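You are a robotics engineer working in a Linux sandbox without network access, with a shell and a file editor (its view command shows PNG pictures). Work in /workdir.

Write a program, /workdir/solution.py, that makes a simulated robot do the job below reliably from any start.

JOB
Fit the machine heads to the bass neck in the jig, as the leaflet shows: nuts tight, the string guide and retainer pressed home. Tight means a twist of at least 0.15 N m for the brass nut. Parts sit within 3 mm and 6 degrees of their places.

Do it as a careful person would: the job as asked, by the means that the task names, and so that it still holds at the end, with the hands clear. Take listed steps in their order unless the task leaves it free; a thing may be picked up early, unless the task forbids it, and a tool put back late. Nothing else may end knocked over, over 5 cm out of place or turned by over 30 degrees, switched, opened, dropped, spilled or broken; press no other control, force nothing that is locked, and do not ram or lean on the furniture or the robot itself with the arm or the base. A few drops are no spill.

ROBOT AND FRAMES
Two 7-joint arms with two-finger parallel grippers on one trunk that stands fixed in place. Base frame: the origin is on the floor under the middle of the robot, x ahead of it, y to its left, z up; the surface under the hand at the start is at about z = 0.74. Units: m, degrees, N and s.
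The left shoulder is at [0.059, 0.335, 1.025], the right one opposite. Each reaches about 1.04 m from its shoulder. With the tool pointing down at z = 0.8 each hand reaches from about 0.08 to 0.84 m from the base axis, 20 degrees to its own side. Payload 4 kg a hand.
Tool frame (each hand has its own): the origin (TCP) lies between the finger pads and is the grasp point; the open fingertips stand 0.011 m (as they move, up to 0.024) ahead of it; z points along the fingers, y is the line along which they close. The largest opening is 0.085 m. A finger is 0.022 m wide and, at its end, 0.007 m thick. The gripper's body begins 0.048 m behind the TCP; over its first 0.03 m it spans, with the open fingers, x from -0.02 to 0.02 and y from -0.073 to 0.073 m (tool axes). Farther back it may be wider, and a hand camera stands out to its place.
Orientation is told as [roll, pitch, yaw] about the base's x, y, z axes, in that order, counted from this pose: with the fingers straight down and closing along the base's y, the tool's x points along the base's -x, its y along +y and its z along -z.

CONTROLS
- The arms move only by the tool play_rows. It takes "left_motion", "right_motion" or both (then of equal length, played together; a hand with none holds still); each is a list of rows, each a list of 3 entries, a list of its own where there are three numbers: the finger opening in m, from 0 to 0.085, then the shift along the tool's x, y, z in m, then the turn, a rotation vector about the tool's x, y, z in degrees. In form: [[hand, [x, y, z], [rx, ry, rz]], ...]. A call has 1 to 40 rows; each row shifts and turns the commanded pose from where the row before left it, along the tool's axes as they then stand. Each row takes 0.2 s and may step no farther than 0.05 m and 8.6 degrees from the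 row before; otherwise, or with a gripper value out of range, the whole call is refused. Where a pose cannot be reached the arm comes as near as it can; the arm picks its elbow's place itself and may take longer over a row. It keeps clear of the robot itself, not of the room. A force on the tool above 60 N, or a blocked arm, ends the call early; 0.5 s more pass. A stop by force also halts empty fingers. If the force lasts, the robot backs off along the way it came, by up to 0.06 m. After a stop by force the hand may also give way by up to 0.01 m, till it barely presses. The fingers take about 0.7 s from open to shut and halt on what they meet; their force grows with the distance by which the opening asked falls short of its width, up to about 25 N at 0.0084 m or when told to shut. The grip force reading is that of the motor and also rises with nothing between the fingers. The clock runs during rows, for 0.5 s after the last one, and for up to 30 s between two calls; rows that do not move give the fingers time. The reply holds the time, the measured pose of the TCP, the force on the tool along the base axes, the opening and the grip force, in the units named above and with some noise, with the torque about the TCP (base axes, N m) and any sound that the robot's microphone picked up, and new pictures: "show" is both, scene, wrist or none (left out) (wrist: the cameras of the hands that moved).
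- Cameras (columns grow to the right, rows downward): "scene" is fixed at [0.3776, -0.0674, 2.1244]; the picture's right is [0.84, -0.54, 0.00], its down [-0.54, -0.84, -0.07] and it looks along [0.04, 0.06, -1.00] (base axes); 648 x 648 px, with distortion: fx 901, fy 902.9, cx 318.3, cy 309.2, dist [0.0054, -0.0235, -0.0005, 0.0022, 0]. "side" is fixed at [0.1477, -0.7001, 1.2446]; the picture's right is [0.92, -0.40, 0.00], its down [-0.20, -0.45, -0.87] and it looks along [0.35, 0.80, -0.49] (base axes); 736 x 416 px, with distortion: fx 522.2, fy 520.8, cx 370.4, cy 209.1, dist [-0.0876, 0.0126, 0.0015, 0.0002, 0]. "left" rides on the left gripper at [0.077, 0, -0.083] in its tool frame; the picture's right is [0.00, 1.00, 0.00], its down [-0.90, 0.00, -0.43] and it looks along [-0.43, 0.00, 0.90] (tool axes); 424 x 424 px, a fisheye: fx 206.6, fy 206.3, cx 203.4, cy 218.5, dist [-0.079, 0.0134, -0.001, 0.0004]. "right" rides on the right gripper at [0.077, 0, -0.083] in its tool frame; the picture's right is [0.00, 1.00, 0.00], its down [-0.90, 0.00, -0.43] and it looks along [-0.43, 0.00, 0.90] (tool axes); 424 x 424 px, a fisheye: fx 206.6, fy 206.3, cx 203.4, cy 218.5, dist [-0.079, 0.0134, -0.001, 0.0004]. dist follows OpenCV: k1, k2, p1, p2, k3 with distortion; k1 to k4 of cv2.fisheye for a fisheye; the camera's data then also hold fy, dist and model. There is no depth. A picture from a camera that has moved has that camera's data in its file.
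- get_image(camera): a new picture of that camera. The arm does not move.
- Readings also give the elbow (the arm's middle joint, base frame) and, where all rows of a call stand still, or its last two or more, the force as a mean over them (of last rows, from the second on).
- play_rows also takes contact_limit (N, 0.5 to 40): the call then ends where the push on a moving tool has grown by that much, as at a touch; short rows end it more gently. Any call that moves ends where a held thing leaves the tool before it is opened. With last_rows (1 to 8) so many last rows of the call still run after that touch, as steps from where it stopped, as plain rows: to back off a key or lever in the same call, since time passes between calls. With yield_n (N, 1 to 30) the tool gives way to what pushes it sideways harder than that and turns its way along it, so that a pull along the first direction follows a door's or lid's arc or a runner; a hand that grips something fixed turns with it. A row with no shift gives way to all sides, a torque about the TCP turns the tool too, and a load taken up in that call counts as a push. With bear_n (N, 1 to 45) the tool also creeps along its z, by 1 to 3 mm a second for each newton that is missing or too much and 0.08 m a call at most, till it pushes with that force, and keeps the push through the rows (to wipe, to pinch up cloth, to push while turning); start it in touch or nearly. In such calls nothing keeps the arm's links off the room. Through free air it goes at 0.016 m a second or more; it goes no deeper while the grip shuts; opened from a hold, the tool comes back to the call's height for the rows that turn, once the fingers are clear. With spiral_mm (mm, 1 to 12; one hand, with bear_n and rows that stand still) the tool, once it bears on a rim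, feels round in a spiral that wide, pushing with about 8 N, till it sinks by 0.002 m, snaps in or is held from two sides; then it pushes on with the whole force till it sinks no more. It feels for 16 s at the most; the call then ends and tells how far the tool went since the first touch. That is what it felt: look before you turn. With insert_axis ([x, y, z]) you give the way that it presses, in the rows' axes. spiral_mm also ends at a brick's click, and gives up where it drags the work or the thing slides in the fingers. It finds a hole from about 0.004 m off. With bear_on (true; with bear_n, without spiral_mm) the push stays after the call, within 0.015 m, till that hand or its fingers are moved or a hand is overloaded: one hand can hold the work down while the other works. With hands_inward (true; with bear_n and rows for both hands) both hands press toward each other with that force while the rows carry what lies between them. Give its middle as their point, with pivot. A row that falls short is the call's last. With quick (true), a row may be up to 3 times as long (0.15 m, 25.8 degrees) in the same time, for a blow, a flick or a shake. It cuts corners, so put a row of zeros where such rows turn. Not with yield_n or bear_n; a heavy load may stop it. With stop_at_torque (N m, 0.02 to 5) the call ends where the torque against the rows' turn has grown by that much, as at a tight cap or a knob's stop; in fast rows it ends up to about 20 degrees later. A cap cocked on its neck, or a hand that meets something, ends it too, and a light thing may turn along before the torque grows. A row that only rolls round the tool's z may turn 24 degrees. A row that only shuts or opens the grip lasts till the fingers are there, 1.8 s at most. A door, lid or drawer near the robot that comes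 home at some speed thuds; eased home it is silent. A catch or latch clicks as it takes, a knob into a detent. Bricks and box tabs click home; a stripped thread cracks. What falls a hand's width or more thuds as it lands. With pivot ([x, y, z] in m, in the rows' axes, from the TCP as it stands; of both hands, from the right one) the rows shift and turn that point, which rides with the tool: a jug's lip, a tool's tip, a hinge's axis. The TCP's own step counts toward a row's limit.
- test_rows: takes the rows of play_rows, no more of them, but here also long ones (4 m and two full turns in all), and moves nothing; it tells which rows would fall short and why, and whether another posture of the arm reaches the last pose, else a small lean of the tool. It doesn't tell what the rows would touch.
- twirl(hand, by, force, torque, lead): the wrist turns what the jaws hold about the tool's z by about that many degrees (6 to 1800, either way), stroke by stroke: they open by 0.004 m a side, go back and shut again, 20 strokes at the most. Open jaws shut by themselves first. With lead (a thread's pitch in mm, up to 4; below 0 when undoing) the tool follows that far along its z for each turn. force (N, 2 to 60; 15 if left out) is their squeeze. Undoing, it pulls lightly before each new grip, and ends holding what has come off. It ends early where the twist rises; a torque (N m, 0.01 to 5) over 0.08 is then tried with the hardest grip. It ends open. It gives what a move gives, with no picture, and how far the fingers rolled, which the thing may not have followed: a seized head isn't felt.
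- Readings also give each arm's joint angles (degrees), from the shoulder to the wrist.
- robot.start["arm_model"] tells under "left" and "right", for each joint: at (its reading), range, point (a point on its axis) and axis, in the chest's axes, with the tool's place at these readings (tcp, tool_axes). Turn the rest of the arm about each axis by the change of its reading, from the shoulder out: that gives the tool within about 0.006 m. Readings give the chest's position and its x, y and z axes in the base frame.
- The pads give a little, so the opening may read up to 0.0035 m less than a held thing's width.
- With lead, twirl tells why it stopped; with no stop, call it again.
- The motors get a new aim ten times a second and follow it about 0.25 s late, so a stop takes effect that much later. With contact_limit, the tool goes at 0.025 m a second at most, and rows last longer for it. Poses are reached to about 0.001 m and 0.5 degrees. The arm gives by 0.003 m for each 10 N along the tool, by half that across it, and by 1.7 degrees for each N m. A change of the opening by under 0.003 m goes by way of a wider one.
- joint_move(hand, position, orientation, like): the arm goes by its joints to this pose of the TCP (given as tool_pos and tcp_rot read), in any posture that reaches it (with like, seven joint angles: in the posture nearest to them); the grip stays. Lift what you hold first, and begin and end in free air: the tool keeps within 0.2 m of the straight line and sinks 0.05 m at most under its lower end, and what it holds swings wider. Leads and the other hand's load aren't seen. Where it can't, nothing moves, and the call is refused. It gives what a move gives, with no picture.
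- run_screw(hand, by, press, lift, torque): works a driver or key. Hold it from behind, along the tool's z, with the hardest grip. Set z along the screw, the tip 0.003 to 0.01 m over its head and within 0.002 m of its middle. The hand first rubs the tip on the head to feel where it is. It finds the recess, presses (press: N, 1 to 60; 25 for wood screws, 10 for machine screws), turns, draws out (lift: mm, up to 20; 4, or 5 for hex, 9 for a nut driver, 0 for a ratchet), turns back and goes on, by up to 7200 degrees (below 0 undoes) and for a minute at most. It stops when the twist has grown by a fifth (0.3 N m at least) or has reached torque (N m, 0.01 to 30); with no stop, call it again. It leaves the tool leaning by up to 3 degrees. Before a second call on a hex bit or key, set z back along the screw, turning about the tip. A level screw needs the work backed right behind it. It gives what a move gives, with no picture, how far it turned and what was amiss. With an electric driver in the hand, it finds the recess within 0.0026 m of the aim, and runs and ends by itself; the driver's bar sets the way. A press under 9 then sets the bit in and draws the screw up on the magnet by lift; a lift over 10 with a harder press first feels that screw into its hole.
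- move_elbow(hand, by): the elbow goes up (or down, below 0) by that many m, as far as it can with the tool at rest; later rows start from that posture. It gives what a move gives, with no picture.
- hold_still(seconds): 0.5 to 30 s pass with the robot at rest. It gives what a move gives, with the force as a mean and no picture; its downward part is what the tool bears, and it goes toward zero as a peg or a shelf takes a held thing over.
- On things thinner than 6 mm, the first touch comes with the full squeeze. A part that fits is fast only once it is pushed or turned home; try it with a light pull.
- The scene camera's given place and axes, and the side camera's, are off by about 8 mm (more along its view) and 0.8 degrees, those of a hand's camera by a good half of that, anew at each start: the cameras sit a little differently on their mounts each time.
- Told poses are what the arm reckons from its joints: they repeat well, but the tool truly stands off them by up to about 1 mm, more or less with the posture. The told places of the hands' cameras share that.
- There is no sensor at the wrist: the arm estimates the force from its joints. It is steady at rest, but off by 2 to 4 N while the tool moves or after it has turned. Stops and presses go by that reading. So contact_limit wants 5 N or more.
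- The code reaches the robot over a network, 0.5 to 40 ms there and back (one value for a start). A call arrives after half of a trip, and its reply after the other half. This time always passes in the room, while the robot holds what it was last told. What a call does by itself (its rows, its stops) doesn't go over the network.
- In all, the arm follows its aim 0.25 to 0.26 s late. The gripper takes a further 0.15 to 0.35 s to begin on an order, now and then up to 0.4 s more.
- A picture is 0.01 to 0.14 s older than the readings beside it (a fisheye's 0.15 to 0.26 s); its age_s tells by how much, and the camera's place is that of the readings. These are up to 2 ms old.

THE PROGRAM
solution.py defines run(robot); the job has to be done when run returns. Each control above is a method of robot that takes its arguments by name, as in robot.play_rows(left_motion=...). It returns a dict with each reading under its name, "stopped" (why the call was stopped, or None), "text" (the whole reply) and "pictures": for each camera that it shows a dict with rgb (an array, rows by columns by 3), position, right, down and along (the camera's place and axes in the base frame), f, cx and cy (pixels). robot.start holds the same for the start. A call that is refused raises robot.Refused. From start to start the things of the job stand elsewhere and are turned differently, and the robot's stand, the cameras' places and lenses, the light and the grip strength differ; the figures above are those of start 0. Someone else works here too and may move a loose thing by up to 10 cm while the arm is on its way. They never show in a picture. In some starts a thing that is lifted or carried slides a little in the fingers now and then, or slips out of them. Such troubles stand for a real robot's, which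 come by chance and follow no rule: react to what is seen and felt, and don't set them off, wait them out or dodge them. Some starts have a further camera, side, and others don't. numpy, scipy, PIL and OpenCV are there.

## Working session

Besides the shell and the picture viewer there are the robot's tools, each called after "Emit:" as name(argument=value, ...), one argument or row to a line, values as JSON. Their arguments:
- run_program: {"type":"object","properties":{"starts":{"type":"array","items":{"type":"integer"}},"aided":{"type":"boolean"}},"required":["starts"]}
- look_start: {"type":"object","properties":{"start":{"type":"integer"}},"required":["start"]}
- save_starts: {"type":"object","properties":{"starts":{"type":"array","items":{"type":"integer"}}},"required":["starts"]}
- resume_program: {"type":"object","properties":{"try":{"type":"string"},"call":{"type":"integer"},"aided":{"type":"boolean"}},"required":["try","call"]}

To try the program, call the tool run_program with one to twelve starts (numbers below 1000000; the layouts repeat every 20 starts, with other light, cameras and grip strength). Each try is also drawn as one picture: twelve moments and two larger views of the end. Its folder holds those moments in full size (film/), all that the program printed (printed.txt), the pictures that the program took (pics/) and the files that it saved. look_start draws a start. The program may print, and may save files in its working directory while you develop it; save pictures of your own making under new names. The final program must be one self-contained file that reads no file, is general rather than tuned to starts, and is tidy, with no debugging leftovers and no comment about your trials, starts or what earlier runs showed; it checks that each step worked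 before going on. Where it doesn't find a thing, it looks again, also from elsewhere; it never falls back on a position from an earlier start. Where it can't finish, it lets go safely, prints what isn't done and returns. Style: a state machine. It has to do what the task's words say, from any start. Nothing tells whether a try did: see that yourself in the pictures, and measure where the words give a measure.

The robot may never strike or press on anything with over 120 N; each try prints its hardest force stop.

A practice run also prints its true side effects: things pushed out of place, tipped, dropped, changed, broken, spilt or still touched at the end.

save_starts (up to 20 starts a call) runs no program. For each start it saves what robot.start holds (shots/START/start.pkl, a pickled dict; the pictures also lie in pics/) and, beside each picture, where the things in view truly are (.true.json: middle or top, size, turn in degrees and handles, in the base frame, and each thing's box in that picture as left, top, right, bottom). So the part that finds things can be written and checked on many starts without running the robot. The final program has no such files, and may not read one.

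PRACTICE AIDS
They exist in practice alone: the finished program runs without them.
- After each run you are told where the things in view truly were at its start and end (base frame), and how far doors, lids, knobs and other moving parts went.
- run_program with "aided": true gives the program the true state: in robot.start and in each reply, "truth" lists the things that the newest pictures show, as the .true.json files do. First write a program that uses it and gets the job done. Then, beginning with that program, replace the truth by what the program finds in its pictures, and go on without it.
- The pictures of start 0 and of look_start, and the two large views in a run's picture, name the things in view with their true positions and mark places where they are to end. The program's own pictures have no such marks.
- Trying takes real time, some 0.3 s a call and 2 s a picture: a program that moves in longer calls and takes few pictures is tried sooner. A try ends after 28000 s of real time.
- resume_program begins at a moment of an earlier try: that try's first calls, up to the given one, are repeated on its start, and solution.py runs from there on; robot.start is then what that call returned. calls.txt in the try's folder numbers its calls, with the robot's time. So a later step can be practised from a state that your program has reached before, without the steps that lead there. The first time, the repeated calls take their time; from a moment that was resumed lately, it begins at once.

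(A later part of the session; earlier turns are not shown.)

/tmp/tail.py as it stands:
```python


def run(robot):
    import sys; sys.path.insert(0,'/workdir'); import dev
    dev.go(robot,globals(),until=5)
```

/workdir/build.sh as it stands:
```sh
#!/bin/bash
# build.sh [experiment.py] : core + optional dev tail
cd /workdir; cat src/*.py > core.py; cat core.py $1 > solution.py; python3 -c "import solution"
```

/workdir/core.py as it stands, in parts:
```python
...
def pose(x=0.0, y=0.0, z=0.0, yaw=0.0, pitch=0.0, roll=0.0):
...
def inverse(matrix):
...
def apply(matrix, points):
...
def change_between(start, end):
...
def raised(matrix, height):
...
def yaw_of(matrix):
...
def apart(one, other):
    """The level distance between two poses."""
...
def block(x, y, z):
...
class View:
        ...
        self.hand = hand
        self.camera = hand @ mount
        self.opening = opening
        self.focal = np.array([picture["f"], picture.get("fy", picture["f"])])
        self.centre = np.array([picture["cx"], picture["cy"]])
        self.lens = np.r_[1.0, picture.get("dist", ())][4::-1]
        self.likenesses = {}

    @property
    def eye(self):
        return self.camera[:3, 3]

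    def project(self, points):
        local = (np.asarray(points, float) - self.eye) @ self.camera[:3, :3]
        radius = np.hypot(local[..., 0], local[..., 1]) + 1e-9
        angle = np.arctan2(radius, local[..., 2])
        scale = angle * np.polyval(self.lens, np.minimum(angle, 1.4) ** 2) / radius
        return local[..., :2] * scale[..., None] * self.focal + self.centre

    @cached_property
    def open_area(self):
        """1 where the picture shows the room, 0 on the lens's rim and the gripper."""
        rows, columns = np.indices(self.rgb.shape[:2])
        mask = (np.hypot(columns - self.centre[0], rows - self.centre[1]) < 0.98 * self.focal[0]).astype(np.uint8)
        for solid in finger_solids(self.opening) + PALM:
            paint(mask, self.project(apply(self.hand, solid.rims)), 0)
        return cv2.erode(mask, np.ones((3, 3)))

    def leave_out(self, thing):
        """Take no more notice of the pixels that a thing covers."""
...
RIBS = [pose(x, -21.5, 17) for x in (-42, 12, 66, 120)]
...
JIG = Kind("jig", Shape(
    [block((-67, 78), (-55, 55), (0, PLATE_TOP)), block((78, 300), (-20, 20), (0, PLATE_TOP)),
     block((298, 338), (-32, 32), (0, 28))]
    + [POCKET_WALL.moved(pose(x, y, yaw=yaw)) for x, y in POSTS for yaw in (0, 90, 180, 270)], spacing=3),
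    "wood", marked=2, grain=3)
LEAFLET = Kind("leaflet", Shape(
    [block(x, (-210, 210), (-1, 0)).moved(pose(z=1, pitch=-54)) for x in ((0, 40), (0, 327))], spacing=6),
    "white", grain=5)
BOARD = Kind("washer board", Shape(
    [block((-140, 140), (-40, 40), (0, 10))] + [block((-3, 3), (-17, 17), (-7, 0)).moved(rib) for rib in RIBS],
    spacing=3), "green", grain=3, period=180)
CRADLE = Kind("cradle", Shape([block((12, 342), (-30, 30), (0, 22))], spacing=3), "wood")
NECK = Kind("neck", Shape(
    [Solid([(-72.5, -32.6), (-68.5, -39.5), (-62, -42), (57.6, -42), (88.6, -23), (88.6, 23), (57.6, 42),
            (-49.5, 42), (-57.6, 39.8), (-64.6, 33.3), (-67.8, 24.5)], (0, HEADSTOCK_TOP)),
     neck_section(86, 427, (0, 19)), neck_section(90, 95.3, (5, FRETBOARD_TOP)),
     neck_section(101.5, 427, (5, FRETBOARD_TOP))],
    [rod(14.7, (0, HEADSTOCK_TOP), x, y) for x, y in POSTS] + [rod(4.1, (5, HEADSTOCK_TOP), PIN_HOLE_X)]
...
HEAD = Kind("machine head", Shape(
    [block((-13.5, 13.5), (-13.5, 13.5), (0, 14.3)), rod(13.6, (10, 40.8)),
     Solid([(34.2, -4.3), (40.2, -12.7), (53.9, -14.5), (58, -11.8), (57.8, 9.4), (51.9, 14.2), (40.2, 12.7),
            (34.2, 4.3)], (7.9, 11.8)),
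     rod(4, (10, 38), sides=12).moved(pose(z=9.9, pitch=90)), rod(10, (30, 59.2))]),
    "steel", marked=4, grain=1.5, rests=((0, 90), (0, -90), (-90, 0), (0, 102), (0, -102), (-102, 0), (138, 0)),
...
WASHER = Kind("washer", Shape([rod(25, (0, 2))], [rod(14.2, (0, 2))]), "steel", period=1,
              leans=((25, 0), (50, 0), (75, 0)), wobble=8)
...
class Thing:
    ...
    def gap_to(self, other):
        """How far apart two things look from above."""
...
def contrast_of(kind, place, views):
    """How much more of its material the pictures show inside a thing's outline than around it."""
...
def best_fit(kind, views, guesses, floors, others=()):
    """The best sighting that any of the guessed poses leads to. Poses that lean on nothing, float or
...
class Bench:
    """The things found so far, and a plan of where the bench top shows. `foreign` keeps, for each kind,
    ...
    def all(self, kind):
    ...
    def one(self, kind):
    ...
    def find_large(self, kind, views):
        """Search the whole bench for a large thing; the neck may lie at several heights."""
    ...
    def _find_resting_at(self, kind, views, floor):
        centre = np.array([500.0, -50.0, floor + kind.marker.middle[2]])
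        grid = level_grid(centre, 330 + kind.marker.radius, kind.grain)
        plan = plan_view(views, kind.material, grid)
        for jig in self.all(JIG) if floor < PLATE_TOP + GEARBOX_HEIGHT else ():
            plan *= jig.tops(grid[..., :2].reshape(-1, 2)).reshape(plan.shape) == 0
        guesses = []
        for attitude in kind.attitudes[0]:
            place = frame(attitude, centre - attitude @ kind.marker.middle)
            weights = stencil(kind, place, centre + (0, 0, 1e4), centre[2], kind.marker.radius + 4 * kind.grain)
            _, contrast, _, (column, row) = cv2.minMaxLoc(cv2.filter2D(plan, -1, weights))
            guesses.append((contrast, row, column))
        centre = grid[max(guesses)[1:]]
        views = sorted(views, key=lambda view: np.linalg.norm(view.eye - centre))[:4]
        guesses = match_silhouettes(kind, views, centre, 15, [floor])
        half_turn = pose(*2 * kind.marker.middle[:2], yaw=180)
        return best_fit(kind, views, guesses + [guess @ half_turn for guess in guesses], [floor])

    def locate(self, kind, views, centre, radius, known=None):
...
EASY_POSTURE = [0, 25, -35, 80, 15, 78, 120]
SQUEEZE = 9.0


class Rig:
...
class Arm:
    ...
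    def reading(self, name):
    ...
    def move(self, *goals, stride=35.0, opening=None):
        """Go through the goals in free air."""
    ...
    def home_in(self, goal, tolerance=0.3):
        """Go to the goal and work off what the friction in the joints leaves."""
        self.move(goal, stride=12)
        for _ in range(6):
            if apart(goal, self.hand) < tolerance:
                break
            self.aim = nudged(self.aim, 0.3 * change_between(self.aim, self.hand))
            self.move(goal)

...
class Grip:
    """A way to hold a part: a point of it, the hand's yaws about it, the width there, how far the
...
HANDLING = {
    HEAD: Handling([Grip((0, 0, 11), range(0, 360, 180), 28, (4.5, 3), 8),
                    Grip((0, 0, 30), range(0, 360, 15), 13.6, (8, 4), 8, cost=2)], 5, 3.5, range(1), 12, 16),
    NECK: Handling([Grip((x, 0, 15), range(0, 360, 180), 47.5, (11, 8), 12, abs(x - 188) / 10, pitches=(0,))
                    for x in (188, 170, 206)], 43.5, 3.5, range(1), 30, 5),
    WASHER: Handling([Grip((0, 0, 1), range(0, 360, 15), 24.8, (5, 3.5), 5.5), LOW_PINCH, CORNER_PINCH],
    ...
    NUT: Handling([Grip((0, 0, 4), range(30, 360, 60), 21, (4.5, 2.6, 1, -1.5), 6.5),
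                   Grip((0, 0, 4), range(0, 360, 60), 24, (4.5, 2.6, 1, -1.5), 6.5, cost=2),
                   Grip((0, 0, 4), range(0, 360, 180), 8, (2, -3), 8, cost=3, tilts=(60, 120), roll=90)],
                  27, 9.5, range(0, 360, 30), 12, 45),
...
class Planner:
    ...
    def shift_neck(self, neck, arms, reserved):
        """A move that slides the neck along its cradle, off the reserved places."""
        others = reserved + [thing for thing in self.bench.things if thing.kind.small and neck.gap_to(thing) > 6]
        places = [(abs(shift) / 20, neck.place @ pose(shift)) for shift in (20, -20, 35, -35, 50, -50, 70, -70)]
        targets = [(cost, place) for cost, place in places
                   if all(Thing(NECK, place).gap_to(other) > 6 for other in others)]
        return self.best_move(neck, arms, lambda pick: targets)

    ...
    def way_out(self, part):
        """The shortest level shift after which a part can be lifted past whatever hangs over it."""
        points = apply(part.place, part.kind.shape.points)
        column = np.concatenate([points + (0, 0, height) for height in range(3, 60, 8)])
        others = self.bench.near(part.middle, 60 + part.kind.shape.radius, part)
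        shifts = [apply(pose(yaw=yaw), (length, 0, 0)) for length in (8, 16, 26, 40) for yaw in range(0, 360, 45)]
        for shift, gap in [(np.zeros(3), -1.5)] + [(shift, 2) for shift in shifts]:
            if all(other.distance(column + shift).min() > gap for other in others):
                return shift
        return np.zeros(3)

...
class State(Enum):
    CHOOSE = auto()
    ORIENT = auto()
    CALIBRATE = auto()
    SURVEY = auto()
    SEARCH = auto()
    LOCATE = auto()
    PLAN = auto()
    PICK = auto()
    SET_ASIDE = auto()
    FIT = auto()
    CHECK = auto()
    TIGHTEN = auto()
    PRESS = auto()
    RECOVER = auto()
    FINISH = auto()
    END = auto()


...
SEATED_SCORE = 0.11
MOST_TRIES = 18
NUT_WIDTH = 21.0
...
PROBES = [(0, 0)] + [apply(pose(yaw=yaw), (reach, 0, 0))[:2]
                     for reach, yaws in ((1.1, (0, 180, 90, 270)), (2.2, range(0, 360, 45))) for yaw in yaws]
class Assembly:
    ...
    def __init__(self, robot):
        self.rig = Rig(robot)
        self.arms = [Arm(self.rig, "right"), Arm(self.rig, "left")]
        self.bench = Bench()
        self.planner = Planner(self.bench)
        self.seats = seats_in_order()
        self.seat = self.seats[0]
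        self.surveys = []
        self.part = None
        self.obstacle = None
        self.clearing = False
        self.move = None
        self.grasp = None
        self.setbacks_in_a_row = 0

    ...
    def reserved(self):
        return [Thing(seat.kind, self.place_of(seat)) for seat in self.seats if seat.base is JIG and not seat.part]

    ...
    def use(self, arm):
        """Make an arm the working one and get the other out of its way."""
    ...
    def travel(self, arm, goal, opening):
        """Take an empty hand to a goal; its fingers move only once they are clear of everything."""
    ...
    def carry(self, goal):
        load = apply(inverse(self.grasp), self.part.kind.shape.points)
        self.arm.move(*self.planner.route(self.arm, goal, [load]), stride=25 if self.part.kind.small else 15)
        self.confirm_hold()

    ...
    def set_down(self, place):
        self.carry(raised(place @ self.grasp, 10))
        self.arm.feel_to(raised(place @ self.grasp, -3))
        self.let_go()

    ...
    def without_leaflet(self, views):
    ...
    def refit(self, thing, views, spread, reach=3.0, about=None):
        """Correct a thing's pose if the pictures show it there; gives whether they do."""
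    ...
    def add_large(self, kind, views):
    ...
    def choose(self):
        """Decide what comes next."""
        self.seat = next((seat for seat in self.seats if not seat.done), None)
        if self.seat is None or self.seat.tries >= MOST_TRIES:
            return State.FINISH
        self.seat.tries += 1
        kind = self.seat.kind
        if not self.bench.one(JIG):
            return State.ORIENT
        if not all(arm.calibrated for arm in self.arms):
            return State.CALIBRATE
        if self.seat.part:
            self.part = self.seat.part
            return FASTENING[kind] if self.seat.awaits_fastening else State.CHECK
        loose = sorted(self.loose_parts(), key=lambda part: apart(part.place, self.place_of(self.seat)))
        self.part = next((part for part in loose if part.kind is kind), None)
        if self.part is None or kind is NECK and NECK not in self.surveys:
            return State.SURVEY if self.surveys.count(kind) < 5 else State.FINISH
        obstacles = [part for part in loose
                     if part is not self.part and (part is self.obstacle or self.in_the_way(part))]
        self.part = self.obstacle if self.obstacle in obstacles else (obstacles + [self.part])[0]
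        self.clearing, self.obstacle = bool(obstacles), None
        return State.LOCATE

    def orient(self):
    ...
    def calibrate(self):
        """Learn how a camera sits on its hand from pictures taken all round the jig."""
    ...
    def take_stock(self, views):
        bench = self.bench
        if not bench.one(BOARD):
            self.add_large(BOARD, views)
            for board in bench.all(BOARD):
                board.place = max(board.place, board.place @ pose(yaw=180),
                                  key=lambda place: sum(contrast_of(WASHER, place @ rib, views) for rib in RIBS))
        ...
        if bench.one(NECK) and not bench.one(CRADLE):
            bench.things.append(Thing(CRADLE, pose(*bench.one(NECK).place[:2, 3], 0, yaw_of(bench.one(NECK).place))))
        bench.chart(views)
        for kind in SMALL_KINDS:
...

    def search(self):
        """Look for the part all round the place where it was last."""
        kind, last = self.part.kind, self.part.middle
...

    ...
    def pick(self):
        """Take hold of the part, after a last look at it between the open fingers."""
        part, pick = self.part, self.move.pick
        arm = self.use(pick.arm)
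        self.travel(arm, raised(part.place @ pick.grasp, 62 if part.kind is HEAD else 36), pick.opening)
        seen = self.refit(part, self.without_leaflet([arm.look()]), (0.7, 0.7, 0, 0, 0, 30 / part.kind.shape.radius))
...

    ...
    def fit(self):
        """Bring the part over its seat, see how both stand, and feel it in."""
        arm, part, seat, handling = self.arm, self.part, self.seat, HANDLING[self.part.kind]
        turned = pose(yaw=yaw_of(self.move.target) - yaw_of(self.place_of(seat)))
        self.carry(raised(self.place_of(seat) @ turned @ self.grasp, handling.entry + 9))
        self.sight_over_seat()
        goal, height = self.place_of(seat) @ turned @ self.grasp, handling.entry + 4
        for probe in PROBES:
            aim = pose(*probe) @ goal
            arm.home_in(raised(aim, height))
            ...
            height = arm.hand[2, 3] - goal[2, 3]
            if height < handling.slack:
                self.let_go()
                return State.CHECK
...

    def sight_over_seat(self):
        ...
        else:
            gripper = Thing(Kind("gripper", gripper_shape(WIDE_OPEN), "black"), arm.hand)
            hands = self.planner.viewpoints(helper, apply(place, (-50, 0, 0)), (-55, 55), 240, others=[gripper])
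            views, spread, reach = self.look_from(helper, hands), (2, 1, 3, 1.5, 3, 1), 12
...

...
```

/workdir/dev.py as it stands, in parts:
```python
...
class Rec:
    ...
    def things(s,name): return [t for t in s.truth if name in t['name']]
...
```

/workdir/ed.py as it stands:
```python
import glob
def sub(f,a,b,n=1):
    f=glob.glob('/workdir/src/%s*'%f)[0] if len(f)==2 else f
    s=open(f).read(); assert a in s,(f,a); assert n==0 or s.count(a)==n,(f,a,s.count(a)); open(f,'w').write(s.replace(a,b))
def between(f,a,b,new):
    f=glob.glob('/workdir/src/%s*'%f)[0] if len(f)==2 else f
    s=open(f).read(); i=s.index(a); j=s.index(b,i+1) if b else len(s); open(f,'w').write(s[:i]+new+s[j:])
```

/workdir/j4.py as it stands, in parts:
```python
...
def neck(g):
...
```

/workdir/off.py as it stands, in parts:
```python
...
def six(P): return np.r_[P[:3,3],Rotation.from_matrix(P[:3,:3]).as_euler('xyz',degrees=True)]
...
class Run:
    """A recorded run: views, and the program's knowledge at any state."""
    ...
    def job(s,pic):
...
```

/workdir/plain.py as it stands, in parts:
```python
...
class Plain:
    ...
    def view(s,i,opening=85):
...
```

```bash
cd /workdir && python3 - <<'E'
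import re,glob,numpy as np
F=[]
for f in glob.glob('runs/03[24]_*/log.txt'):
    for l in open(f):
        if 'home_in/move' in l:
            v=eval(re.search(r' F(\[.*?\])',l)[1]); F.append(np.hypot(*v[:2]))
            if F[-1]>7: print(f[5:17],l[:130])
print(len(F),np.percentile(F,[50,90,99,99.9]))
E
cat > /tmp/e.py <<'E'
from ed import *
sub('25','''    @cached_property
    def marker(self):
''','''    @property
    def sag(self):
        """How much lower than it was gripped it may come to hang, should it slide or tip in the fingers."""
        return max(9.0, self.shape.radius / 8)

    @cached_property
    def marker(self):
''')
sub('25','''block((12, 342), (-30, 30), (0, 22))''','''block((12, 342), (-30, 30), (-22, 0))''')
sub('40','''        return best_fit(kind, views, guesses + [guess @ half_turn for guess in guesses], [floor])
''','''        place = best_fit(kind, views, guesses + [guess @ half_turn for guess in guesses], [floor]).place
        return best_fit(kind, views, [place @ pose(shift * kind.grain) for shift in (0, -3, 3)], [floor])
''')
sub('50','''        """Go to the goal and work off what the friction in the joints leaves."""
        self.move(goal, stride=12)
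        for _ in range(6):
            if apart(goal, self.hand) < tolerance:
''','''        """Go to the goal and work off what the friction in the joints leaves, unless something is in the way."""
        self.move(goal, stride=12)
        for _ in range(6):
            if apart(goal, self.hand) < tolerance or np.hypot(*self.reading("contact_force")[:2]) > MOST_SIDE_FORCE:
''')
sub('50','''SQUEEZE = 9.0
''','''SQUEEZE = 9.0
MOST_SIDE_FORCE = 8.0
''')
sub('60','''                   Grip((0, 0, 4), range(0, 360, 60), 24, (4.5, 2.6, 1, -1.5), 6.5, cost=2),
''','''                   Grip((0, 0, 4), range(0, 360, 60), 24, (4.5, 2.6, 1), 6.5, cost=2),
                   Grip((0, 0, 4), range(0, 360, 60), 24, (-1.5,), 6.5, cost=11),
''')
sub('60','''        """A move that slides the neck along its cradle, off the reserved places."""
        others = reserved + [thing for thing in self.bench.things if thing.kind.small and neck.gap_to(thing) > 6]
        places = [(abs(shift) / 20, neck.place @ pose(shift)) for shift in (20, -20, 35, -35, 50, -50, 70, -70)]
''','''        """A move that puts the neck on its cradle, as far along it as it takes to be off the reserved places."""
        cradled = Thing(NECK, self.bench.one(CRADLE).place)
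        others = reserved + [thing for thing in self.bench.things if thing.kind.small and cradled.gap_to(thing) > 6]
        places = [(abs(shift) / 20, cradled.place @ pose(shift)) for shift in (0, 20, -20, 35, -35, 50, -50, 70, -70)]
''')
sub('60','''        points = apply(part.place, part.kind.shape.points)
        column =''','''        if not part.kind.small:
            return np.zeros(3)
        points = apply(part.place, part.kind.shape.points)
        column =''')
sub('70','''    SEARCH = auto()
''','''    REVIEW = auto()
    SEARCH = auto()
''')
sub('70','MOST_TRIES = 18','MOST_TRIES = 22')
sub('70','''        self.surveys = []
''','''        self.surveys = []
        self.heads_reviewed = False
''')
sub('70',''' if seat.base is JIG and not seat.part]''',''' if seat.base is JIG]''')
sub('70','''        load = apply(inverse(self.grasp), self.part.kind.shape.points)
''','''        load = apply(inverse(self.grasp), self.part.kind.shape.points) - (0, 0, self.part.kind.sag)
''')
sub('70','''        self.carry(raised(place @ self.grasp, 10))
''','''        self.carry(raised(place @ self.grasp, self.part.kind.sag))
''')
sub('70','''        self.clearing, self.obstacle = bool(obstacles), None
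        return State.LOCATE
''','''        self.clearing, self.obstacle = bool(obstacles), None
        return State.REVIEW if kind is NECK and not (obstacles or self.heads_reviewed) else State.LOCATE
''')
sub('70','''            bench.things.append(Thing(CRADLE, pose(*bench.one(NECK).place[:2, 3], 0, yaw_of(bench.one(NECK).place))))
''','''            bench.things.append(Thing(CRADLE, bench.one(NECK).place))
''')
sub('70','''    def search(self):
''','''    def review(self):
        """The machine heads stand loose until the neck is on, so each try with the neck begins with
        another check of them. A neck that lies over them goes back on its cradle first."""
        heads = [seat for seat in self.seats if seat.kind is HEAD]
        if any(self.part.gap_to(seat.part) < 1 for seat in heads):
            self.clearing = True
            return State.LOCATE
        for seat in heads:
            seat.done = False
        self.heads_reviewed = True
        return State.CHOOSE

    def search(self):
''')
sub('70','''        arm = self.use(pick.arm)
        self.travel(''','''        arm, self.heads_reviewed = self.use(pick.arm), False
        self.travel(''')
sub('70','''handling.entry + 9))''','''handling.entry + part.kind.sag))''')
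sub('70','''        """Bring the part over its seat, see how both stand, and feel it in."""
''','''        """Bring the part over its seat, see how both stand, and feel it in. A part that keeps stopping
        just short has most likely slid in the fingers and is down already."""
''')
sub('70','''        for probe in PROBES:
''','''        for number, probe in enumerate(PROBES):
''')
sub('70','''            if height < handling.slack:
''','''            if height < handling.slack + min(0.7 * number, 3):
''')
sub('70','''(-55, 55), 240, others''','''(-55, 55), 260, others''')
E
python3 - < /tmp/e.py && ./build.sh && awk 'length>120' solution.py; python3 -c "
from core import *
print([(k.name,round(k.sag,1)) for k in HANDLING])"
```

```text
034_start215   #135 253s l fit/home_in/move [2] p[459.0,115.8,50.1] r[0.3,-0.4,-179.5] w28.0/43 F[-5,-5,2] M-0.17 q[36,39,12,104,-13,38,-16] e6
034_start215   #136 254s l fit/home_in/move [2] p[459.1,115.8,50.2] r[0.3,-0.4,-179.5] w28.0/43 F[-5,-5,1] M-0.21 q[36,39,12,104,-13,38,-16] e6
034_start208   #443 776s r tighten/home_in/move [2] p[508.9,50.9,76.3] r[0.2,-0.1,32.8] w33.6/0 F[2,8,2] M-0.23 q[20,58,-45,71,41,66,146] e509

034_start208   #444 777s r tighten/home_in/move [2] p[510.4,51.3,75.3] r[0.2,-0.1,32.7] w33.6/0 F[2,8,2] M-0.24 q[20,59,-45,71,41,66,146] e507

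034_start208   #445 778s r tighten/home_in/move [2] p[509.5,51.8,76.2] r[-0.5,0.2,32.7] w33.6/0 F[2,8,1] M-0.23 q[20,59,-45,70,41,67,146] e507

034_start208   #446 779s r tighten/home_in/move [2] p[510.0,50.6,75.8] r[0.1,-0.1,32.7] w33.6/0 F[2,8,1] M-0.28 q[20,59,-45,71,41,66,146] e508

034_start208   #447 780s r tighten/home_in/move [2] p[509.9,50.8,75.6] r[0.2,-0.1,32.7] w33.6/0 F[1,8,1] M-0.3 q[20,59,-45,71,41,66,146] e508

034_start218   #90 191s r fit/home_in/move [2] p[608.8,-48.7,50.5] r[0.1,-0.2,-0.3] w28.1/26 F[-6,-4,-3] M-0.09 q[18,57,-20,65,19,60,141] e514

034_start218   #145 278s r fit/home_in/move [2] p[561.7,-48.3,51.0] r[0.0,1.5,-0.2] w28.1/26 F[-1,-7,-1] M-0.1 q[15,55,-28,74,26,58,134] e528

034_start203   #570 965s r tighten/home_in/move [3] p[511.5,116.5,75.5] r[0.0,0.1,29.1] w33.1/0 F[-10,0,-1] M-0.05 q[29,62,-40,58,37,71,145] e4
034_start203   #571 966s r tighten/home_in/move [2] p[511.8,115.3,75.9] r[0.0,0.0,29.1] w33.1/0 F[-9,0,-1] M-0.12 q[29,62,-40,58,37,71,145] e48
034_start203   #572 967s r tighten/home_in/move [2] p[510.8,115.4,76.2] r[0.0,0.1,29.1] w33.1/0 F[-9,0,-1] M-0.07 q[29,62,-40,58,37,71,145] e48
034_start203   #573 968s r tighten/home_in/move [2] p[510.7,115.4,76.0] r[0.0,0.1,29.1] w33.1/0 F[-9,-1,-1] M-0.11 q[29,62,-40,58,37,71,145] e4
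034_start203   #574 969s r tighten/home_in/move [2] p[510.7,115.3,76.0] r[0.0,0.1,29.1] w33.1/0 F[-9,-1,-1] M-0.11 q[29,62,-40,58,37,71,145] e4
034_start203   #575 970s r tighten/home_in/move [2] p[509.6,116.6,74.8] r[0.0,0.1,29.1] w33.1/0 F[-9,-2,-1] M-0.03 q[29,62,-40,58,37,71,145] e4
034_start203   #576 970s r tighten/home_in/move [2] p[510.3,115.1,76.1] r[0.2,-0.3,29.2] w33.1/0 F[-8,-1,-3] M-0.1 q[29,62,-40,59,37,70,144] e4
032_start205   #507 854s r tighten/home_in/move [3] p[509.5,101.1,76.3] r[0.0,0.1,28.9] w33.3/0 F[-9,-3,5] M0.01 q[28,61,-39,61,36,69,145] e494
032_start205   #508 855s r tighten/home_in/move [2] p[509.7,101.2,76.2] r[0.0,0.1,28.9] w33.3/0 F[-9,-3,4] M-0.03 q[28,61,-39,61,36,69,145] e49
032_start205   #509 856s r tighten/home_in/move [2] p[509.4,101.2,75.3] r[0.0,0.1,28.9] w33.3/0 F[-8,-3,4] M-0.08 q[28,61,-39,61,36,69,145] e49
032_start205   #510 856s r tighten/home_in/move [2] p[508.5,101.1,75.6] r[0.0,0.1,28.9] w33.3/0 F[-9,-4,3] M-0.12 q[28,61,-39,62,36,69,145] e49
032_start205   #511 857s r tighten/home_in/move [2] p[508.6,100.5,76.1] r[0.2,-0.4,28.5] w33.3/0 F[-10,-4,4] M-0.03 q[27,60,-39,62,36,68,144] e
032_start205   #512 858s r tighten/home_in/move [2] p[509.0,100.9,75.2] r[0.2,-0.4,29.0] w33.3/0 F[-8,-4,5] M0.06 q[27,60,-39,62,36,68,144] e49
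032_start205   #759 1283s r tighten/home_in/move [2] p[461.5,101.5,75.2] r[0.1,0.0,27.9] w32.7/0 F[-8,-5,4] M-0.09 q[20,69,-69,71,62,78,124] e4
032_start206   #510 929s r tighten/home_in/move [2] p[610.4,1.6,75.6] r[0.1,0.0,-0.5] w33.5/0 F[5,-8,5] M-0.01 q[15,65,-45,55,42,74,128] e469

032_start206   #511 930s r tighten/home_in/move [2] p[610.3,1.6,75.5] r[0.1,0.0,-0.5] w33.5/0 F[4,-9,5] M-0.01 q[15,65,-45,55,42,74,128] e469

032_start206   #512 931s r tighten/home_in/move [2] p[609.1,2.5,75.6] r[0.1,0.0,-0.5] w33.5/0 F[4,-10,5] M-0.01 q[15,65,-45,55,42,74,127] e469

032_start206   #513 932s r tighten/home_in/move [2] p[609.4,2.1,75.7] r[-0.4,0.0,-0.4] w33.5/0 F[8,-9,5] M-0.05 q[15,65,-45,55,42,74,127] e469

032_start206   #514 933s r tighten/home_in/move [2] p[610.1,2.0,75.4] r[0.1,0.0,-0.4] w33.5/0 F[8,-9,5] M-0.07 q[15,65,-45,55,42,74,128] e469

032_start206   #1087 1881s r press/home_in/move [2] p[585.5,-37.1,89.0] r[0.1,-0.2,-120.8] w0.0/23 F[-6,5,-3] M0.0 q[9,60,-48,66,43,71,4] e498

032_start206   #1088 1882s r press/home_in/move [2] p[585.5,-37.0,90.2] r[0.1,-0.2,-120.8] w0.0/23 F[-4,8,-3] M-0.1 q[9,60,-48,66,43,71,4] e499
032_start206   #1089 1882s r press/home_in/move [2] p[584.8,-37.3,90.1] r[-0.2,0.2,-120.8] w0.0/23 F[-4,8,-2] M-0.06 q[8,60,-48,67,43,70,4] e50
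032_start206   #1090 1883s r press/home_in/move [2] p[585.6,-37.1,89.2] r[-0.2,0.2,-120.8] w0.0/23 F[-5,7,-3] M-0.01 q[8,60,-48,67,43,70,4] e49
032_start206   #1091 1884s r press/home_in/move [2] p[585.1,-36.7,90.0] r[0.1,-0.2,-120.8] w0.0/23 F[-6,6,-6] M-0.08 q[9,60,-48,67,43,71,4] e49
032_start210   #211 390s l fit/home_in/move [2] p[411.8,51.1,52.3] r[0.3,3.5,0.0] w28.0/22 F[0,8,2] M0.37 q[30,41,-11,101,8,42,136] e605

032_start210   #212 391s l fit/home_in/move [2] p[411.8,51.1,52.5] r[0.3,3.5,0.0] w28.0/23 F[0,8,1] M0.35 q[30,41,-11,102,8,42,136] e605

032_start210   #213 392s l fit/home_in/move [2] p[412.2,50.3,52.1] r[0.4,3.5,-0.5] w28.0/23 F[0,8,0] M0.28 q[30,41,-11,101,8,42,136] e604

032_start210   #214 393s l fit/home_in/move [2] p[411.8,50.1,52.5] r[0.1,3.9,-0.6] w28.0/22 F[0,8,0] M0.28 q[29,41,-11,101,7,42,137] e604

032_start210   #215 394s l fit/home_in/move [2] p[411.4,51.0,52.1] r[0.3,3.4,0.0] w28.0/22 F[1,8,0] M0.27 q[30,41,-11,102,8,42,136] e605

032_start210   #216 395s l fit/home_in/move [2] p[412.3,50.5,53.0] r[0.1,3.9,-0.6] w28.0/22 F[0,8,0] M0.34 q[30,41,-10,101,6,42,138] e605

032_start210   #217 396s l fit/home_in/move [2] p[411.6,50.0,52.3] r[0.3,3.4,-0.1] w28.0/23 F[0,8,0] M0.21 q[31,40,-9,102,6,42,137] e606

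032_start210   #623 1038s l tighten/home_in/move [2] p[458.7,116.0,75.3] r[-0.1,0.1,-124.2] w32.8/0 F[1,-7,0] M-0.03 q[56,42,44,104,-38,49,-50]
3372 [ 1.41421356  2.82842712  8.         10.48453733]
[('machine head', 9.0), ('neck', np.float64(31.7)), ('washer', 9.0), ('nut', 9.0), ('string guide', 9.0), ('string retainer', 9.0)]
```

```bash
cd /workdir && sed -i 's/^MOST_SIDE_FORCE = 8.0/MOST_SIDE_FORCE = 12.0/' src/50_arm.py && ./build.sh && diff <(cat v/src_036/*.py) core.py | grep -c '^>' && cat > lt.py <<'E'
"""Large things found again from the recorded surveys."""
from plain import *
import sys
for run in sys.argv[1:]:
    if run.startswith('36'):
        P=Plain(run).calibrate(); j=P.job; jig=P.jig
    else:
        P=Run(run); j=P.job(15); jig=j.bench.one(JIG).place; j.bench=Bench()
    t=time.process_time()
    o=[P.view(i) for i in range(3)]
    sj=j.bench.find_large(JIG,o); j.bench.things.append(Thing(JIG,jig)); j.add_large(LEAFLET,o)
    vs=[P.view(i) for i in range(15,30)]
    for l in j.bench.all(LEAFLET): j.refit(l,vs,(8,8,0,0,0,2),8)
    vs=j.without_leaflet(vs); s=j.bench.find_large(BOARD,vs)
    c=sorted(round(sum(contrast_of(WASHER,pl@r,vs) for r in RIBS),2) for pl in (s.place,s.place@pose(yaw=180)))
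    n=j.bench.find_large(NECK,vs)
    print(run,'jig',change_between(jig,sj.place)[[0,1,5]].round(1),'%.2f'%sj.match,'leaf',(six(l.place)-six(jig))[[0,1,5]].round(1),'board %.2f*%.2f'%(s.contrast,s.match),c,'neck %.2f*%.2f z%.1f'%(n.contrast,n.match,n.place[2,3]),'%.0fs'%(time.process_time()-t),flush=True)
E
(python3 lt.py 36_303 36_300 36_304 36_307 36_318 41_303 32_205 32_206 32_210 32_211 32_212 > /tmp/a.txt 2>&1 &  python3 lt.py 32_213 34_214 34_215 34_217 34_218 34_203 34_208 34_209 34_219 34_200 34_201 > /tmp/b.txt 2>&1; wait); cat /tmp/a.txt /tmp/b.txt
```

```text
46
36_303 jig [-1.2 -1.3 -0. ] 0.78 leaf [ 160.3 -107.4   89.9] board 0.66*0.70 [-0.05, 2.48] neck 0.75*0.78 z22.0 15s
36_300 jig [-1.4  0.8  0.1] 0.77 leaf [ 160.2 -113.2   90.6] board 0.68*0.66 [-0.04, 2.3] neck 0.78*0.78 z22.0 14s
36_304 jig [-0.9  0.8  0.1] 0.81 leaf [ 168.3 -141.6   89.6] board 0.76*0.71 [-0.04, 2.4] neck 0.72*0.73 z22.0 16s
36_307 jig [ 0.1  0.6 -0.2] 0.81 leaf [ 162.7 -212.6   90.3] board 0.75*0.71 [-0.02, 2.73] neck 0.67*0.70 z22.0 15s
36_318 jig [1.3 2.5 0. ] 0.72 leaf [ 165.7 -122.9   89.3] board 0.69*0.75 [-0.07, 2.61] neck 0.53*0.58 z21.9 27s
41_303 jig [-1.7 -5.8 -0. ] 0.73 leaf [ 160.8 -107.2   90.1] board 0.66*0.72 [-0.04, 2.52] neck 0.75*0.80 z22.0 14s
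32_205 jig [ 3.  -6.9  0.2] 0.66 leaf [ 163.9 -113.5   90.9] board 0.70*0.72 [-0.03, 2.42] neck 0.75*0.78 z21.9 14s
32_206 jig [ 1.5  3.1 -0.1] 0.67 leaf [ 160.  -106.    90.1] board 0.72*0.73 [-0.06, 2.63] neck 0.73*0.71 z22.0 13s
32_210 jig [1.2 4.3 0. ] 0.80 leaf [ 166.6 -102.9   91.9] board 0.66*0.71 [-0.03, 2.37] neck 0.78*0.74 z22.0 15s
32_211 jig [-4.7 -0.9 -0.1] 0.71 leaf [ 171.2 -112.5   89.5] board 0.73*0.72 [-0.11, 2.67] neck 0.70*0.69 z22.0 12s
32_212 jig [-3.8  0.5  0.3] 0.49 leaf [ 158.3 -102.6   90.4] board 0.77*0.74 [-0.07, 2.35] neck 0.70*0.75 z21.9 13s
32_213 jig [-7.3  0.9 -0.2] 0.42 leaf [ 160.1 -107.2   90. ] board 0.71*0.67 [-0.06, 2.36] neck 0.69*0.74 z22.0 16s
34_214 jig [-6.2  6.   0.4] 0.46 leaf [ 160.8 -102.6   90.2] board 0.73*0.73 [-0.07, 2.46] neck 0.54*0.82 z22.0 14s
34_215 jig [-0.6  1.9 -0.1] 0.64 leaf [ 170.4 -104.2   90.6] board 0.74*0.63 [-0.03, 2.31] neck 0.63*0.75 z21.9 15s
34_217 jig [-7.3 -2.  -0.2] 0.44 leaf [154.6 -98.1  89.7] board 0.72*0.70 [-0.06, 2.45] neck 0.73*0.76 z22.0 12s
34_218 jig [-0.6  1.5 -0.2] 0.55 leaf [ 165.2 -122.4   89.1] board 0.68*0.73 [-0.06, 2.54] neck 0.55*0.63 z22.0 29s
34_203 jig [ 0.   0.9 -0.2] 0.66 leaf [ 161.4 -107.2   90.2] board 0.68*0.71 [-0.04, 2.53] neck 0.70*0.81 z22.0 16s
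34_208 jig [ 1.9 -2.9 -0.1] 0.44 leaf [ 167.3 -109.4   89.8] board 0.66*0.67 [-0.04, 2.29] neck 0.65*0.81 z22.0 16s
34_209 jig [-1.2 -4.1 -0. ] 0.63 leaf [ 169.2 -132.6   89. ] board 0.67*0.71 [-0.03, 2.4] neck 0.85*0.68 z22.0 13s
34_219 jig [ 0.7 -3.9  0.1] 0.60 leaf [ 167.2 -132.8   88.6] board 0.72*0.72 [-0.03, 2.44] neck 0.70*0.73 z22.0 16s
34_200 jig [ 7.7  0.9 -0. ] 0.70 leaf [ 160.4 -113.4   90.7] board 0.68*0.74 [-0.03, 2.53] neck 0.78*0.82 z22.0 15s
34_201 jig [2.8 1.4 0.1] 0.59 leaf [ 160.5 -106.8   90.2] board 0.69*0.72 [-0.05, 2.47] neck 0.70*0.75 z22.0 13s
```

```bash
cd /workdir && ls && wc -l solution.py src/*.py && cat mk.sh build.sh && cat dev.py | head -120
```

```text
__pycache__
_s.py
_s2.py
ba.py
ba0.py
ba1.py
br.sh
build.sh
c1.py
c2.py
cam0.py
carries.py
cl.sh
core.py
dev.py
drp.py
ed.py
ev.sh
ex
j1.py
j2.py
j3.py
j4.py
lg.sh
lt.py
m1.py
mk.sh
mont.py
off.py
pics
pl.py
plain.py
pm.py
rt.py
runs
seq.py
sh.py
shots
smoke.py
solution.py
src
src_c7
src_old
start0
t1.py
t2.py
t3.py
t4.py
t5.py
t6.py
t7.py
t8.py
top.py
tr.py
track.py
tv.py
tw.py
two.sh
v
xlib.py
z1.py
z2.py
z3.py
  1988 solution.py
    95 src/10_base.py
    91 src/15_shape.py
   143 src/20_view.py
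   128 src/25_kinds.py
    81 src/30_fit.py
   209 src/35_find.py
   179 src/40_bench.py
   205 src/50_arm.py
   300 src/60_plan.py
   557 src/70_job.py
  3976 total
#!/bin/bash
# mk.sh "python args for dev.go": build with a dev tail
cat > /tmp/tail.py <<EE


def run(robot):
    import sys; sys.path.insert(0,'/workdir'); import dev
    dev.go(robot,globals(),$1)
EE
./build.sh /tmp/tail.py
#!/bin/bash
# build.sh [experiment.py] : core + optional dev tail
cd /workdir; cat src/*.py > core.py; cat core.py $1 > solution.py; python3 -c "import solution" 
"""Development harness: records every call and picture of a run, and replays them."""
import cv2, pickle, time, os, sys, traceback, numpy as np
np.set_printoptions(precision=2,suppress=True,linewidth=220)
class Rec:
    def __init__(s,robot):
        s.r=robot; s.start=robot.start; s.Refused=robot.Refused; s.last=dict(robot.start); s.f=open('shots.pkl','wb'); s.l=open('log.txt','w',buffering=1); s.n=0; s.np=0
        s.g=open('replies.pkl','wb'); s.truth=robot.start.get('truth'); s.t0=time.time(); s.arms={}
        s.id=int(os.getcwd().split('start')[-1].split('_')[0])
    def log(s,*a): print(*a,file=s.l)
    def where(s):
        return '/'.join([f.name for f in traceback.extract_stack() if f.filename.endswith(('solution.py','core.py')) and f.name not in('run','call','_play','<lambda>','<module>','<listcomp>','<genexpr>','look_from','look_at','look','travel')][-3:])
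    def __getattr__(s,name):
        fn=getattr(s.r,name)
        def call(**k):
            try: r=fn(**k)
            except s.Refused as e: s.log('REFUSED',name,e); raise
            s.n+=1; s.last.update(r)
            pickle.dump((name,{a:b for a,b in r.items() if a!='pictures'}),s.g); s.g.flush()
            if r.get('truth'): s.truth=r['truth']
            w=s.where()
            for c,p in r.get('pictures',{}).items():
                p=dict(p); p['cam']=c; p['tag']=w; p['truth']=r.get('truth'); p['call']=s.n
                p['read']={a:b for a,b in s.last.items() if a.startswith(('left_','right_','clock'))}
                if c in s.arms: p['mount']=s.arms[c].mount.copy()
                p['rgb']=cv2.imencode('.png',p['rgb'],[cv2.IMWRITE_PNG_COMPRESSION,1])[1]; pickle.dump(p,s.f); s.f.flush(); s.log(f'  #{s.n} PIC {s.np} {c} {w}'); s.np+=1
            if name!='get_image':
                hs=[k['hand']] if 'hand' in k else [h for h in('left','right') if h+'_motion' in k] or [s.job.arm.name]
                ex=[l for l in r['text'].split('\n') if not l.startswith(('left_','right_','chest','clock')) and 'joints allow' not in l]
                ex=['TOUCH' if 'changed by as much as was asked' in l else 'LEFT THE TOOL' if 'held thing left' in l else l for l in ex]
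                o={a:(len(b) if a.endswith('_motion') else b) for a,b in k.items() if a!='hand'}
                for h in hs:
                    g=lambda n:np.array(s.last[f'{h}_{n}']); t=lambda a:str(a.tolist()).replace(' ','')
                    s.log(f"  #{s.n} {s.last['clock']:.0f}s {h[0]} {w} {name if name!='play_rows' else ''}{list(o.values())} p{t((g('tool_pos')*1000-[0,0,740]).round(1))} r{t(g('tcp_rot'))} w{g('grip_width')*1000:.1f}/{g('gripper_force'):.0f} F{t(g('contact_force').round().astype(int))} M{g('moment')[2]} q{t(g('joint angles').round().astype(int))} e{g('elbow')[2]*1000-740:.0f}",*ex)
            return r
        return call
    def things(s,name): return [t for t in s.truth if name in t['name']]
class Replay:
    class Refused(Exception): pass
    def __init__(s,d,skip=0):
        s.g=open(d+'/replies.pkl','rb'); s.f=open(d+'/shots.pkl','rb'); s.start=pickle.load(open(d+'/start.pkl','rb'))
        for i in range(skip): r=s.next(None); r.pop('pictures'); s.start.update(r)
    def next(s,name):
        n,r=pickle.load(s.g); assert name in(None,n),(n,name); r['pictures']={}
        if n=='get_image': p=pickle.load(s.f); p['rgb']=cv2.imdecode(p['rgb'],1); r['pictures'][p['cam']]=p
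        return r
    def __getattr__(s,name): return lambda **k:s.next(name)
def dump(job,R,state):
    T=job.bench.things; ix=lambda t:T.index(t) if t in T else None
    return dict(foreign={k.name:cv2.imencode('.png',np.uint8(a*31+.5))[1] for k,a in job.bench.foreign.items()} if state in('locate','search','survey') else {},state=state,call=R.n,pic=R.np,things=[(t.kind.name,t.place) for t in T],plans=[cv2.imencode('.png',np.uint8(a))[1] for a in(job.bench.bare,job.bench.top,job.bench.clutter)],
      seats=[(ix(x.part),x.fastened,x.done,x.tries) for x in job.seats],seat=job.seats.index(job.seat) if job.seat else 0,part=ix(job.part),surveys=[k.name for k in job.surveys],clearing=job.clearing,
      arms=[(a.name,a.mount,a.calibrated,a.aim,a.asked_opening) for a in job.arms])
def restore(job,S,G):
    K={k.name:k for k in G.values() if isinstance(k,G['Kind'])}; T=job.bench.things=[G['Thing'](K[n],p) for n,p in S['things']]; th=lambda i:None if i is None else T[i]
    b,job.bench.top,job.bench.clutter=[cv2.imdecode(a,0) for a in S['plans']]; job.bench.bare=b>0
    job.bench.foreign={K[n]:np.float32(cv2.imdecode(a,0)/31) for n,a in S.get('foreign',{}).items()}
    for x,(p,x.fastened,x.done,x.tries) in zip(job.seats,S['seats']): x.part=th(p)
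    job.seat=job.seats[S['seat']]; job.part=th(S['part']); job.surveys=[K[n] for n in S['surveys']]; job.clearing=S['clearing']
    job.arms.sort(key=lambda a:a.name!=S['arms'][0][0])
    for a,(n,a.mount,a.calibrated,a.aim,a.asked_opening) in zip(job.arms,S['arms']): pass
def states(d):
    f=open(d+'/states.pkl','rb'); out=[]
    while True:
        try: out.append(pickle.load(f))
        except EOFError: return out
def watch(G,R):
    six=lambda P:'['+','.join('%.1f'%x for x in (*P[:3,3],G['yaw_of'](P),G['tilt_of'](P)))+']'
    def after(owner,name,tell):
        fn=owner[name] if isinstance(owner,dict) else getattr(owner,name)
        def w(*a,**k):
            r=fn(*a,**k); t=tell(r,*a,**k)
            if t: R.log(' >',name,t)
            return r
        owner.__setitem__(name,w) if isinstance(owner,dict) else setattr(owner,name,w)
    def err(kind,P):
        T=[t for t in R.truth or() if t['name'].endswith(kind.name)]
        if not T: return ''
        c=G['apply'](P,(22,0,29.7) if kind is G['HEAD'] else (0,0,10) if kind is G['RETAINER'] else kind.shape.middle)+[0,0,740]
        t=min(T,key=lambda t:np.linalg.norm(c-np.array(t['centre'])*1000)); return ' err%s t%d'%((c-np.array(t['centre'])*1000).round(1).tolist(),t['tilt'])
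    sg=lambda k,f:'%s %s %.2f=%.2f*%.2f%s'%(k.name,six(f.place),f.score,f.contrast,f.match,err(k,f.place))
    after(G,'refine',lambda r,k,p,*a:sys._getframe(2).f_code.co_name=='refit' and sg(k,r)+' d%s'%G['change_between'](p,r.place).round(1).tolist())
    after(G,'fit_mount',lambda r,v,p,m:'%s %s %.2f'%(six(r[0]),G['change_between'](m,r[1]),r[2]))
    after(G['Bench'],'locate',lambda r,b,k,*a:sys._getframe(2).f_code.co_name!='find_small' and sg(k,r))
    after(G['Bench'],'find_large',lambda r,b,k,*a:sg(k,r))
    after(G['Bench'],'find_small',lambda r,b,k,*a:k.name+' | '.join(sg(k,f)[len(k.name):] for f in r))
    after(G['Planner'],'best_move',lambda r,s,p,*a:'%s cost %.1f/%.1f w%.0f/%.0f %s -> %s'%(r.pick.arm.name,r.pick.cost,r.cost,r.pick.grip.width,r.pick.opening,six(p.place@r.pick.grasp),six(r.target@r.pick.grasp)) if r else 'NONE')
    after(G['Assembly'],'sight_in_seat',lambda r,j,*a:sg(j.seat.kind,r)+' off%s'%G['change_between'](j.place_of(j.seat),r.place).round(1).tolist())
    after(G['Assembly'],'final_turn',lambda r,*a:'TWIST %.3f'%r)
    sf=open('states.pkl','wb')
    for st in G['State']:
        n=st.name.lower()
        if n=='end': continue
        def w(job,fn=getattr(G['Assembly'],n),n=n):
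            pickle.dump(dump(job,R,n),sf); sf.flush()
            if n!='choose': R.log('==',n,job.seat and '%s%d'%(job.seat.kind.name.split()[-1],job.seats.index(job.seat)),job.part and job.part.kind.name.split()[-1],'#%d pic%d %.0fs cpu%.0f'%(R.n,R.np,R.last['clock'],time.process_time()))
            try: return fn(job)
            except Exception as e: R.log('!!',n,repr(e)); raise
        setattr(G['Assembly'],n,w)
    G['print']=lambda *a:R.log('SAY',*a)
def setup(robot,G,resume=None):
    R=Rec(robot)
    if resume: R.start={**pickle.load(open(resume[0]+'/start.pkl','rb')),**{k:v for k,v in robot.start.items() if k!='pictures'}}
    pickle.dump(dict(R.start),open('start.pkl','wb'))
    watch(G,R); job=R.job=G['Assembly'](R); R.arms={a.name:a for a in job.arms}; job.first=None
    if resume:
        S=[S for S in states(resume[0]) if S['call']==resume[1]][0]; restore(job,S,G); job.first=S['state']
    return job,R
def go(robot,G,resume=None,drops=None,until=None):
    """drops: {seat number: share of the carry at which the fingers open}"""
    job,R=setup(robot,G,resume)
    drops=dict(drops or{}); carry=job.carry
    def dropping(goal):
        n=job.seats.index(job.seat)
        if n in drops and job.part.kind is job.seat.kind:
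            a=job.arm; load=G['apply'](G['inverse'](job.grasp),job.part.kind.shape.points); r=job.planner.route(a,goal,[load]); p=a.path(r[0],r[-2],10)
            sh,*tl=np.ravel(drops.pop(n)); a.move(r[0],p[int(sh*(len(p)-1))]@G['pose'](0,0,0,0,*tl)); w=a.asked_opening; R.log('SAY TEST DROP'); a.grip(w+25); a.grip(w); job.confirm_hold()
        carry(goal)
    job.carry=dropping
    if until is not None: job.seats[until].tries=99
    if job.first not in(None,'choose'):
        job.choose=lambda:(job.__dict__.pop('choose'),G['State'][job.first.upper()])[1]
```

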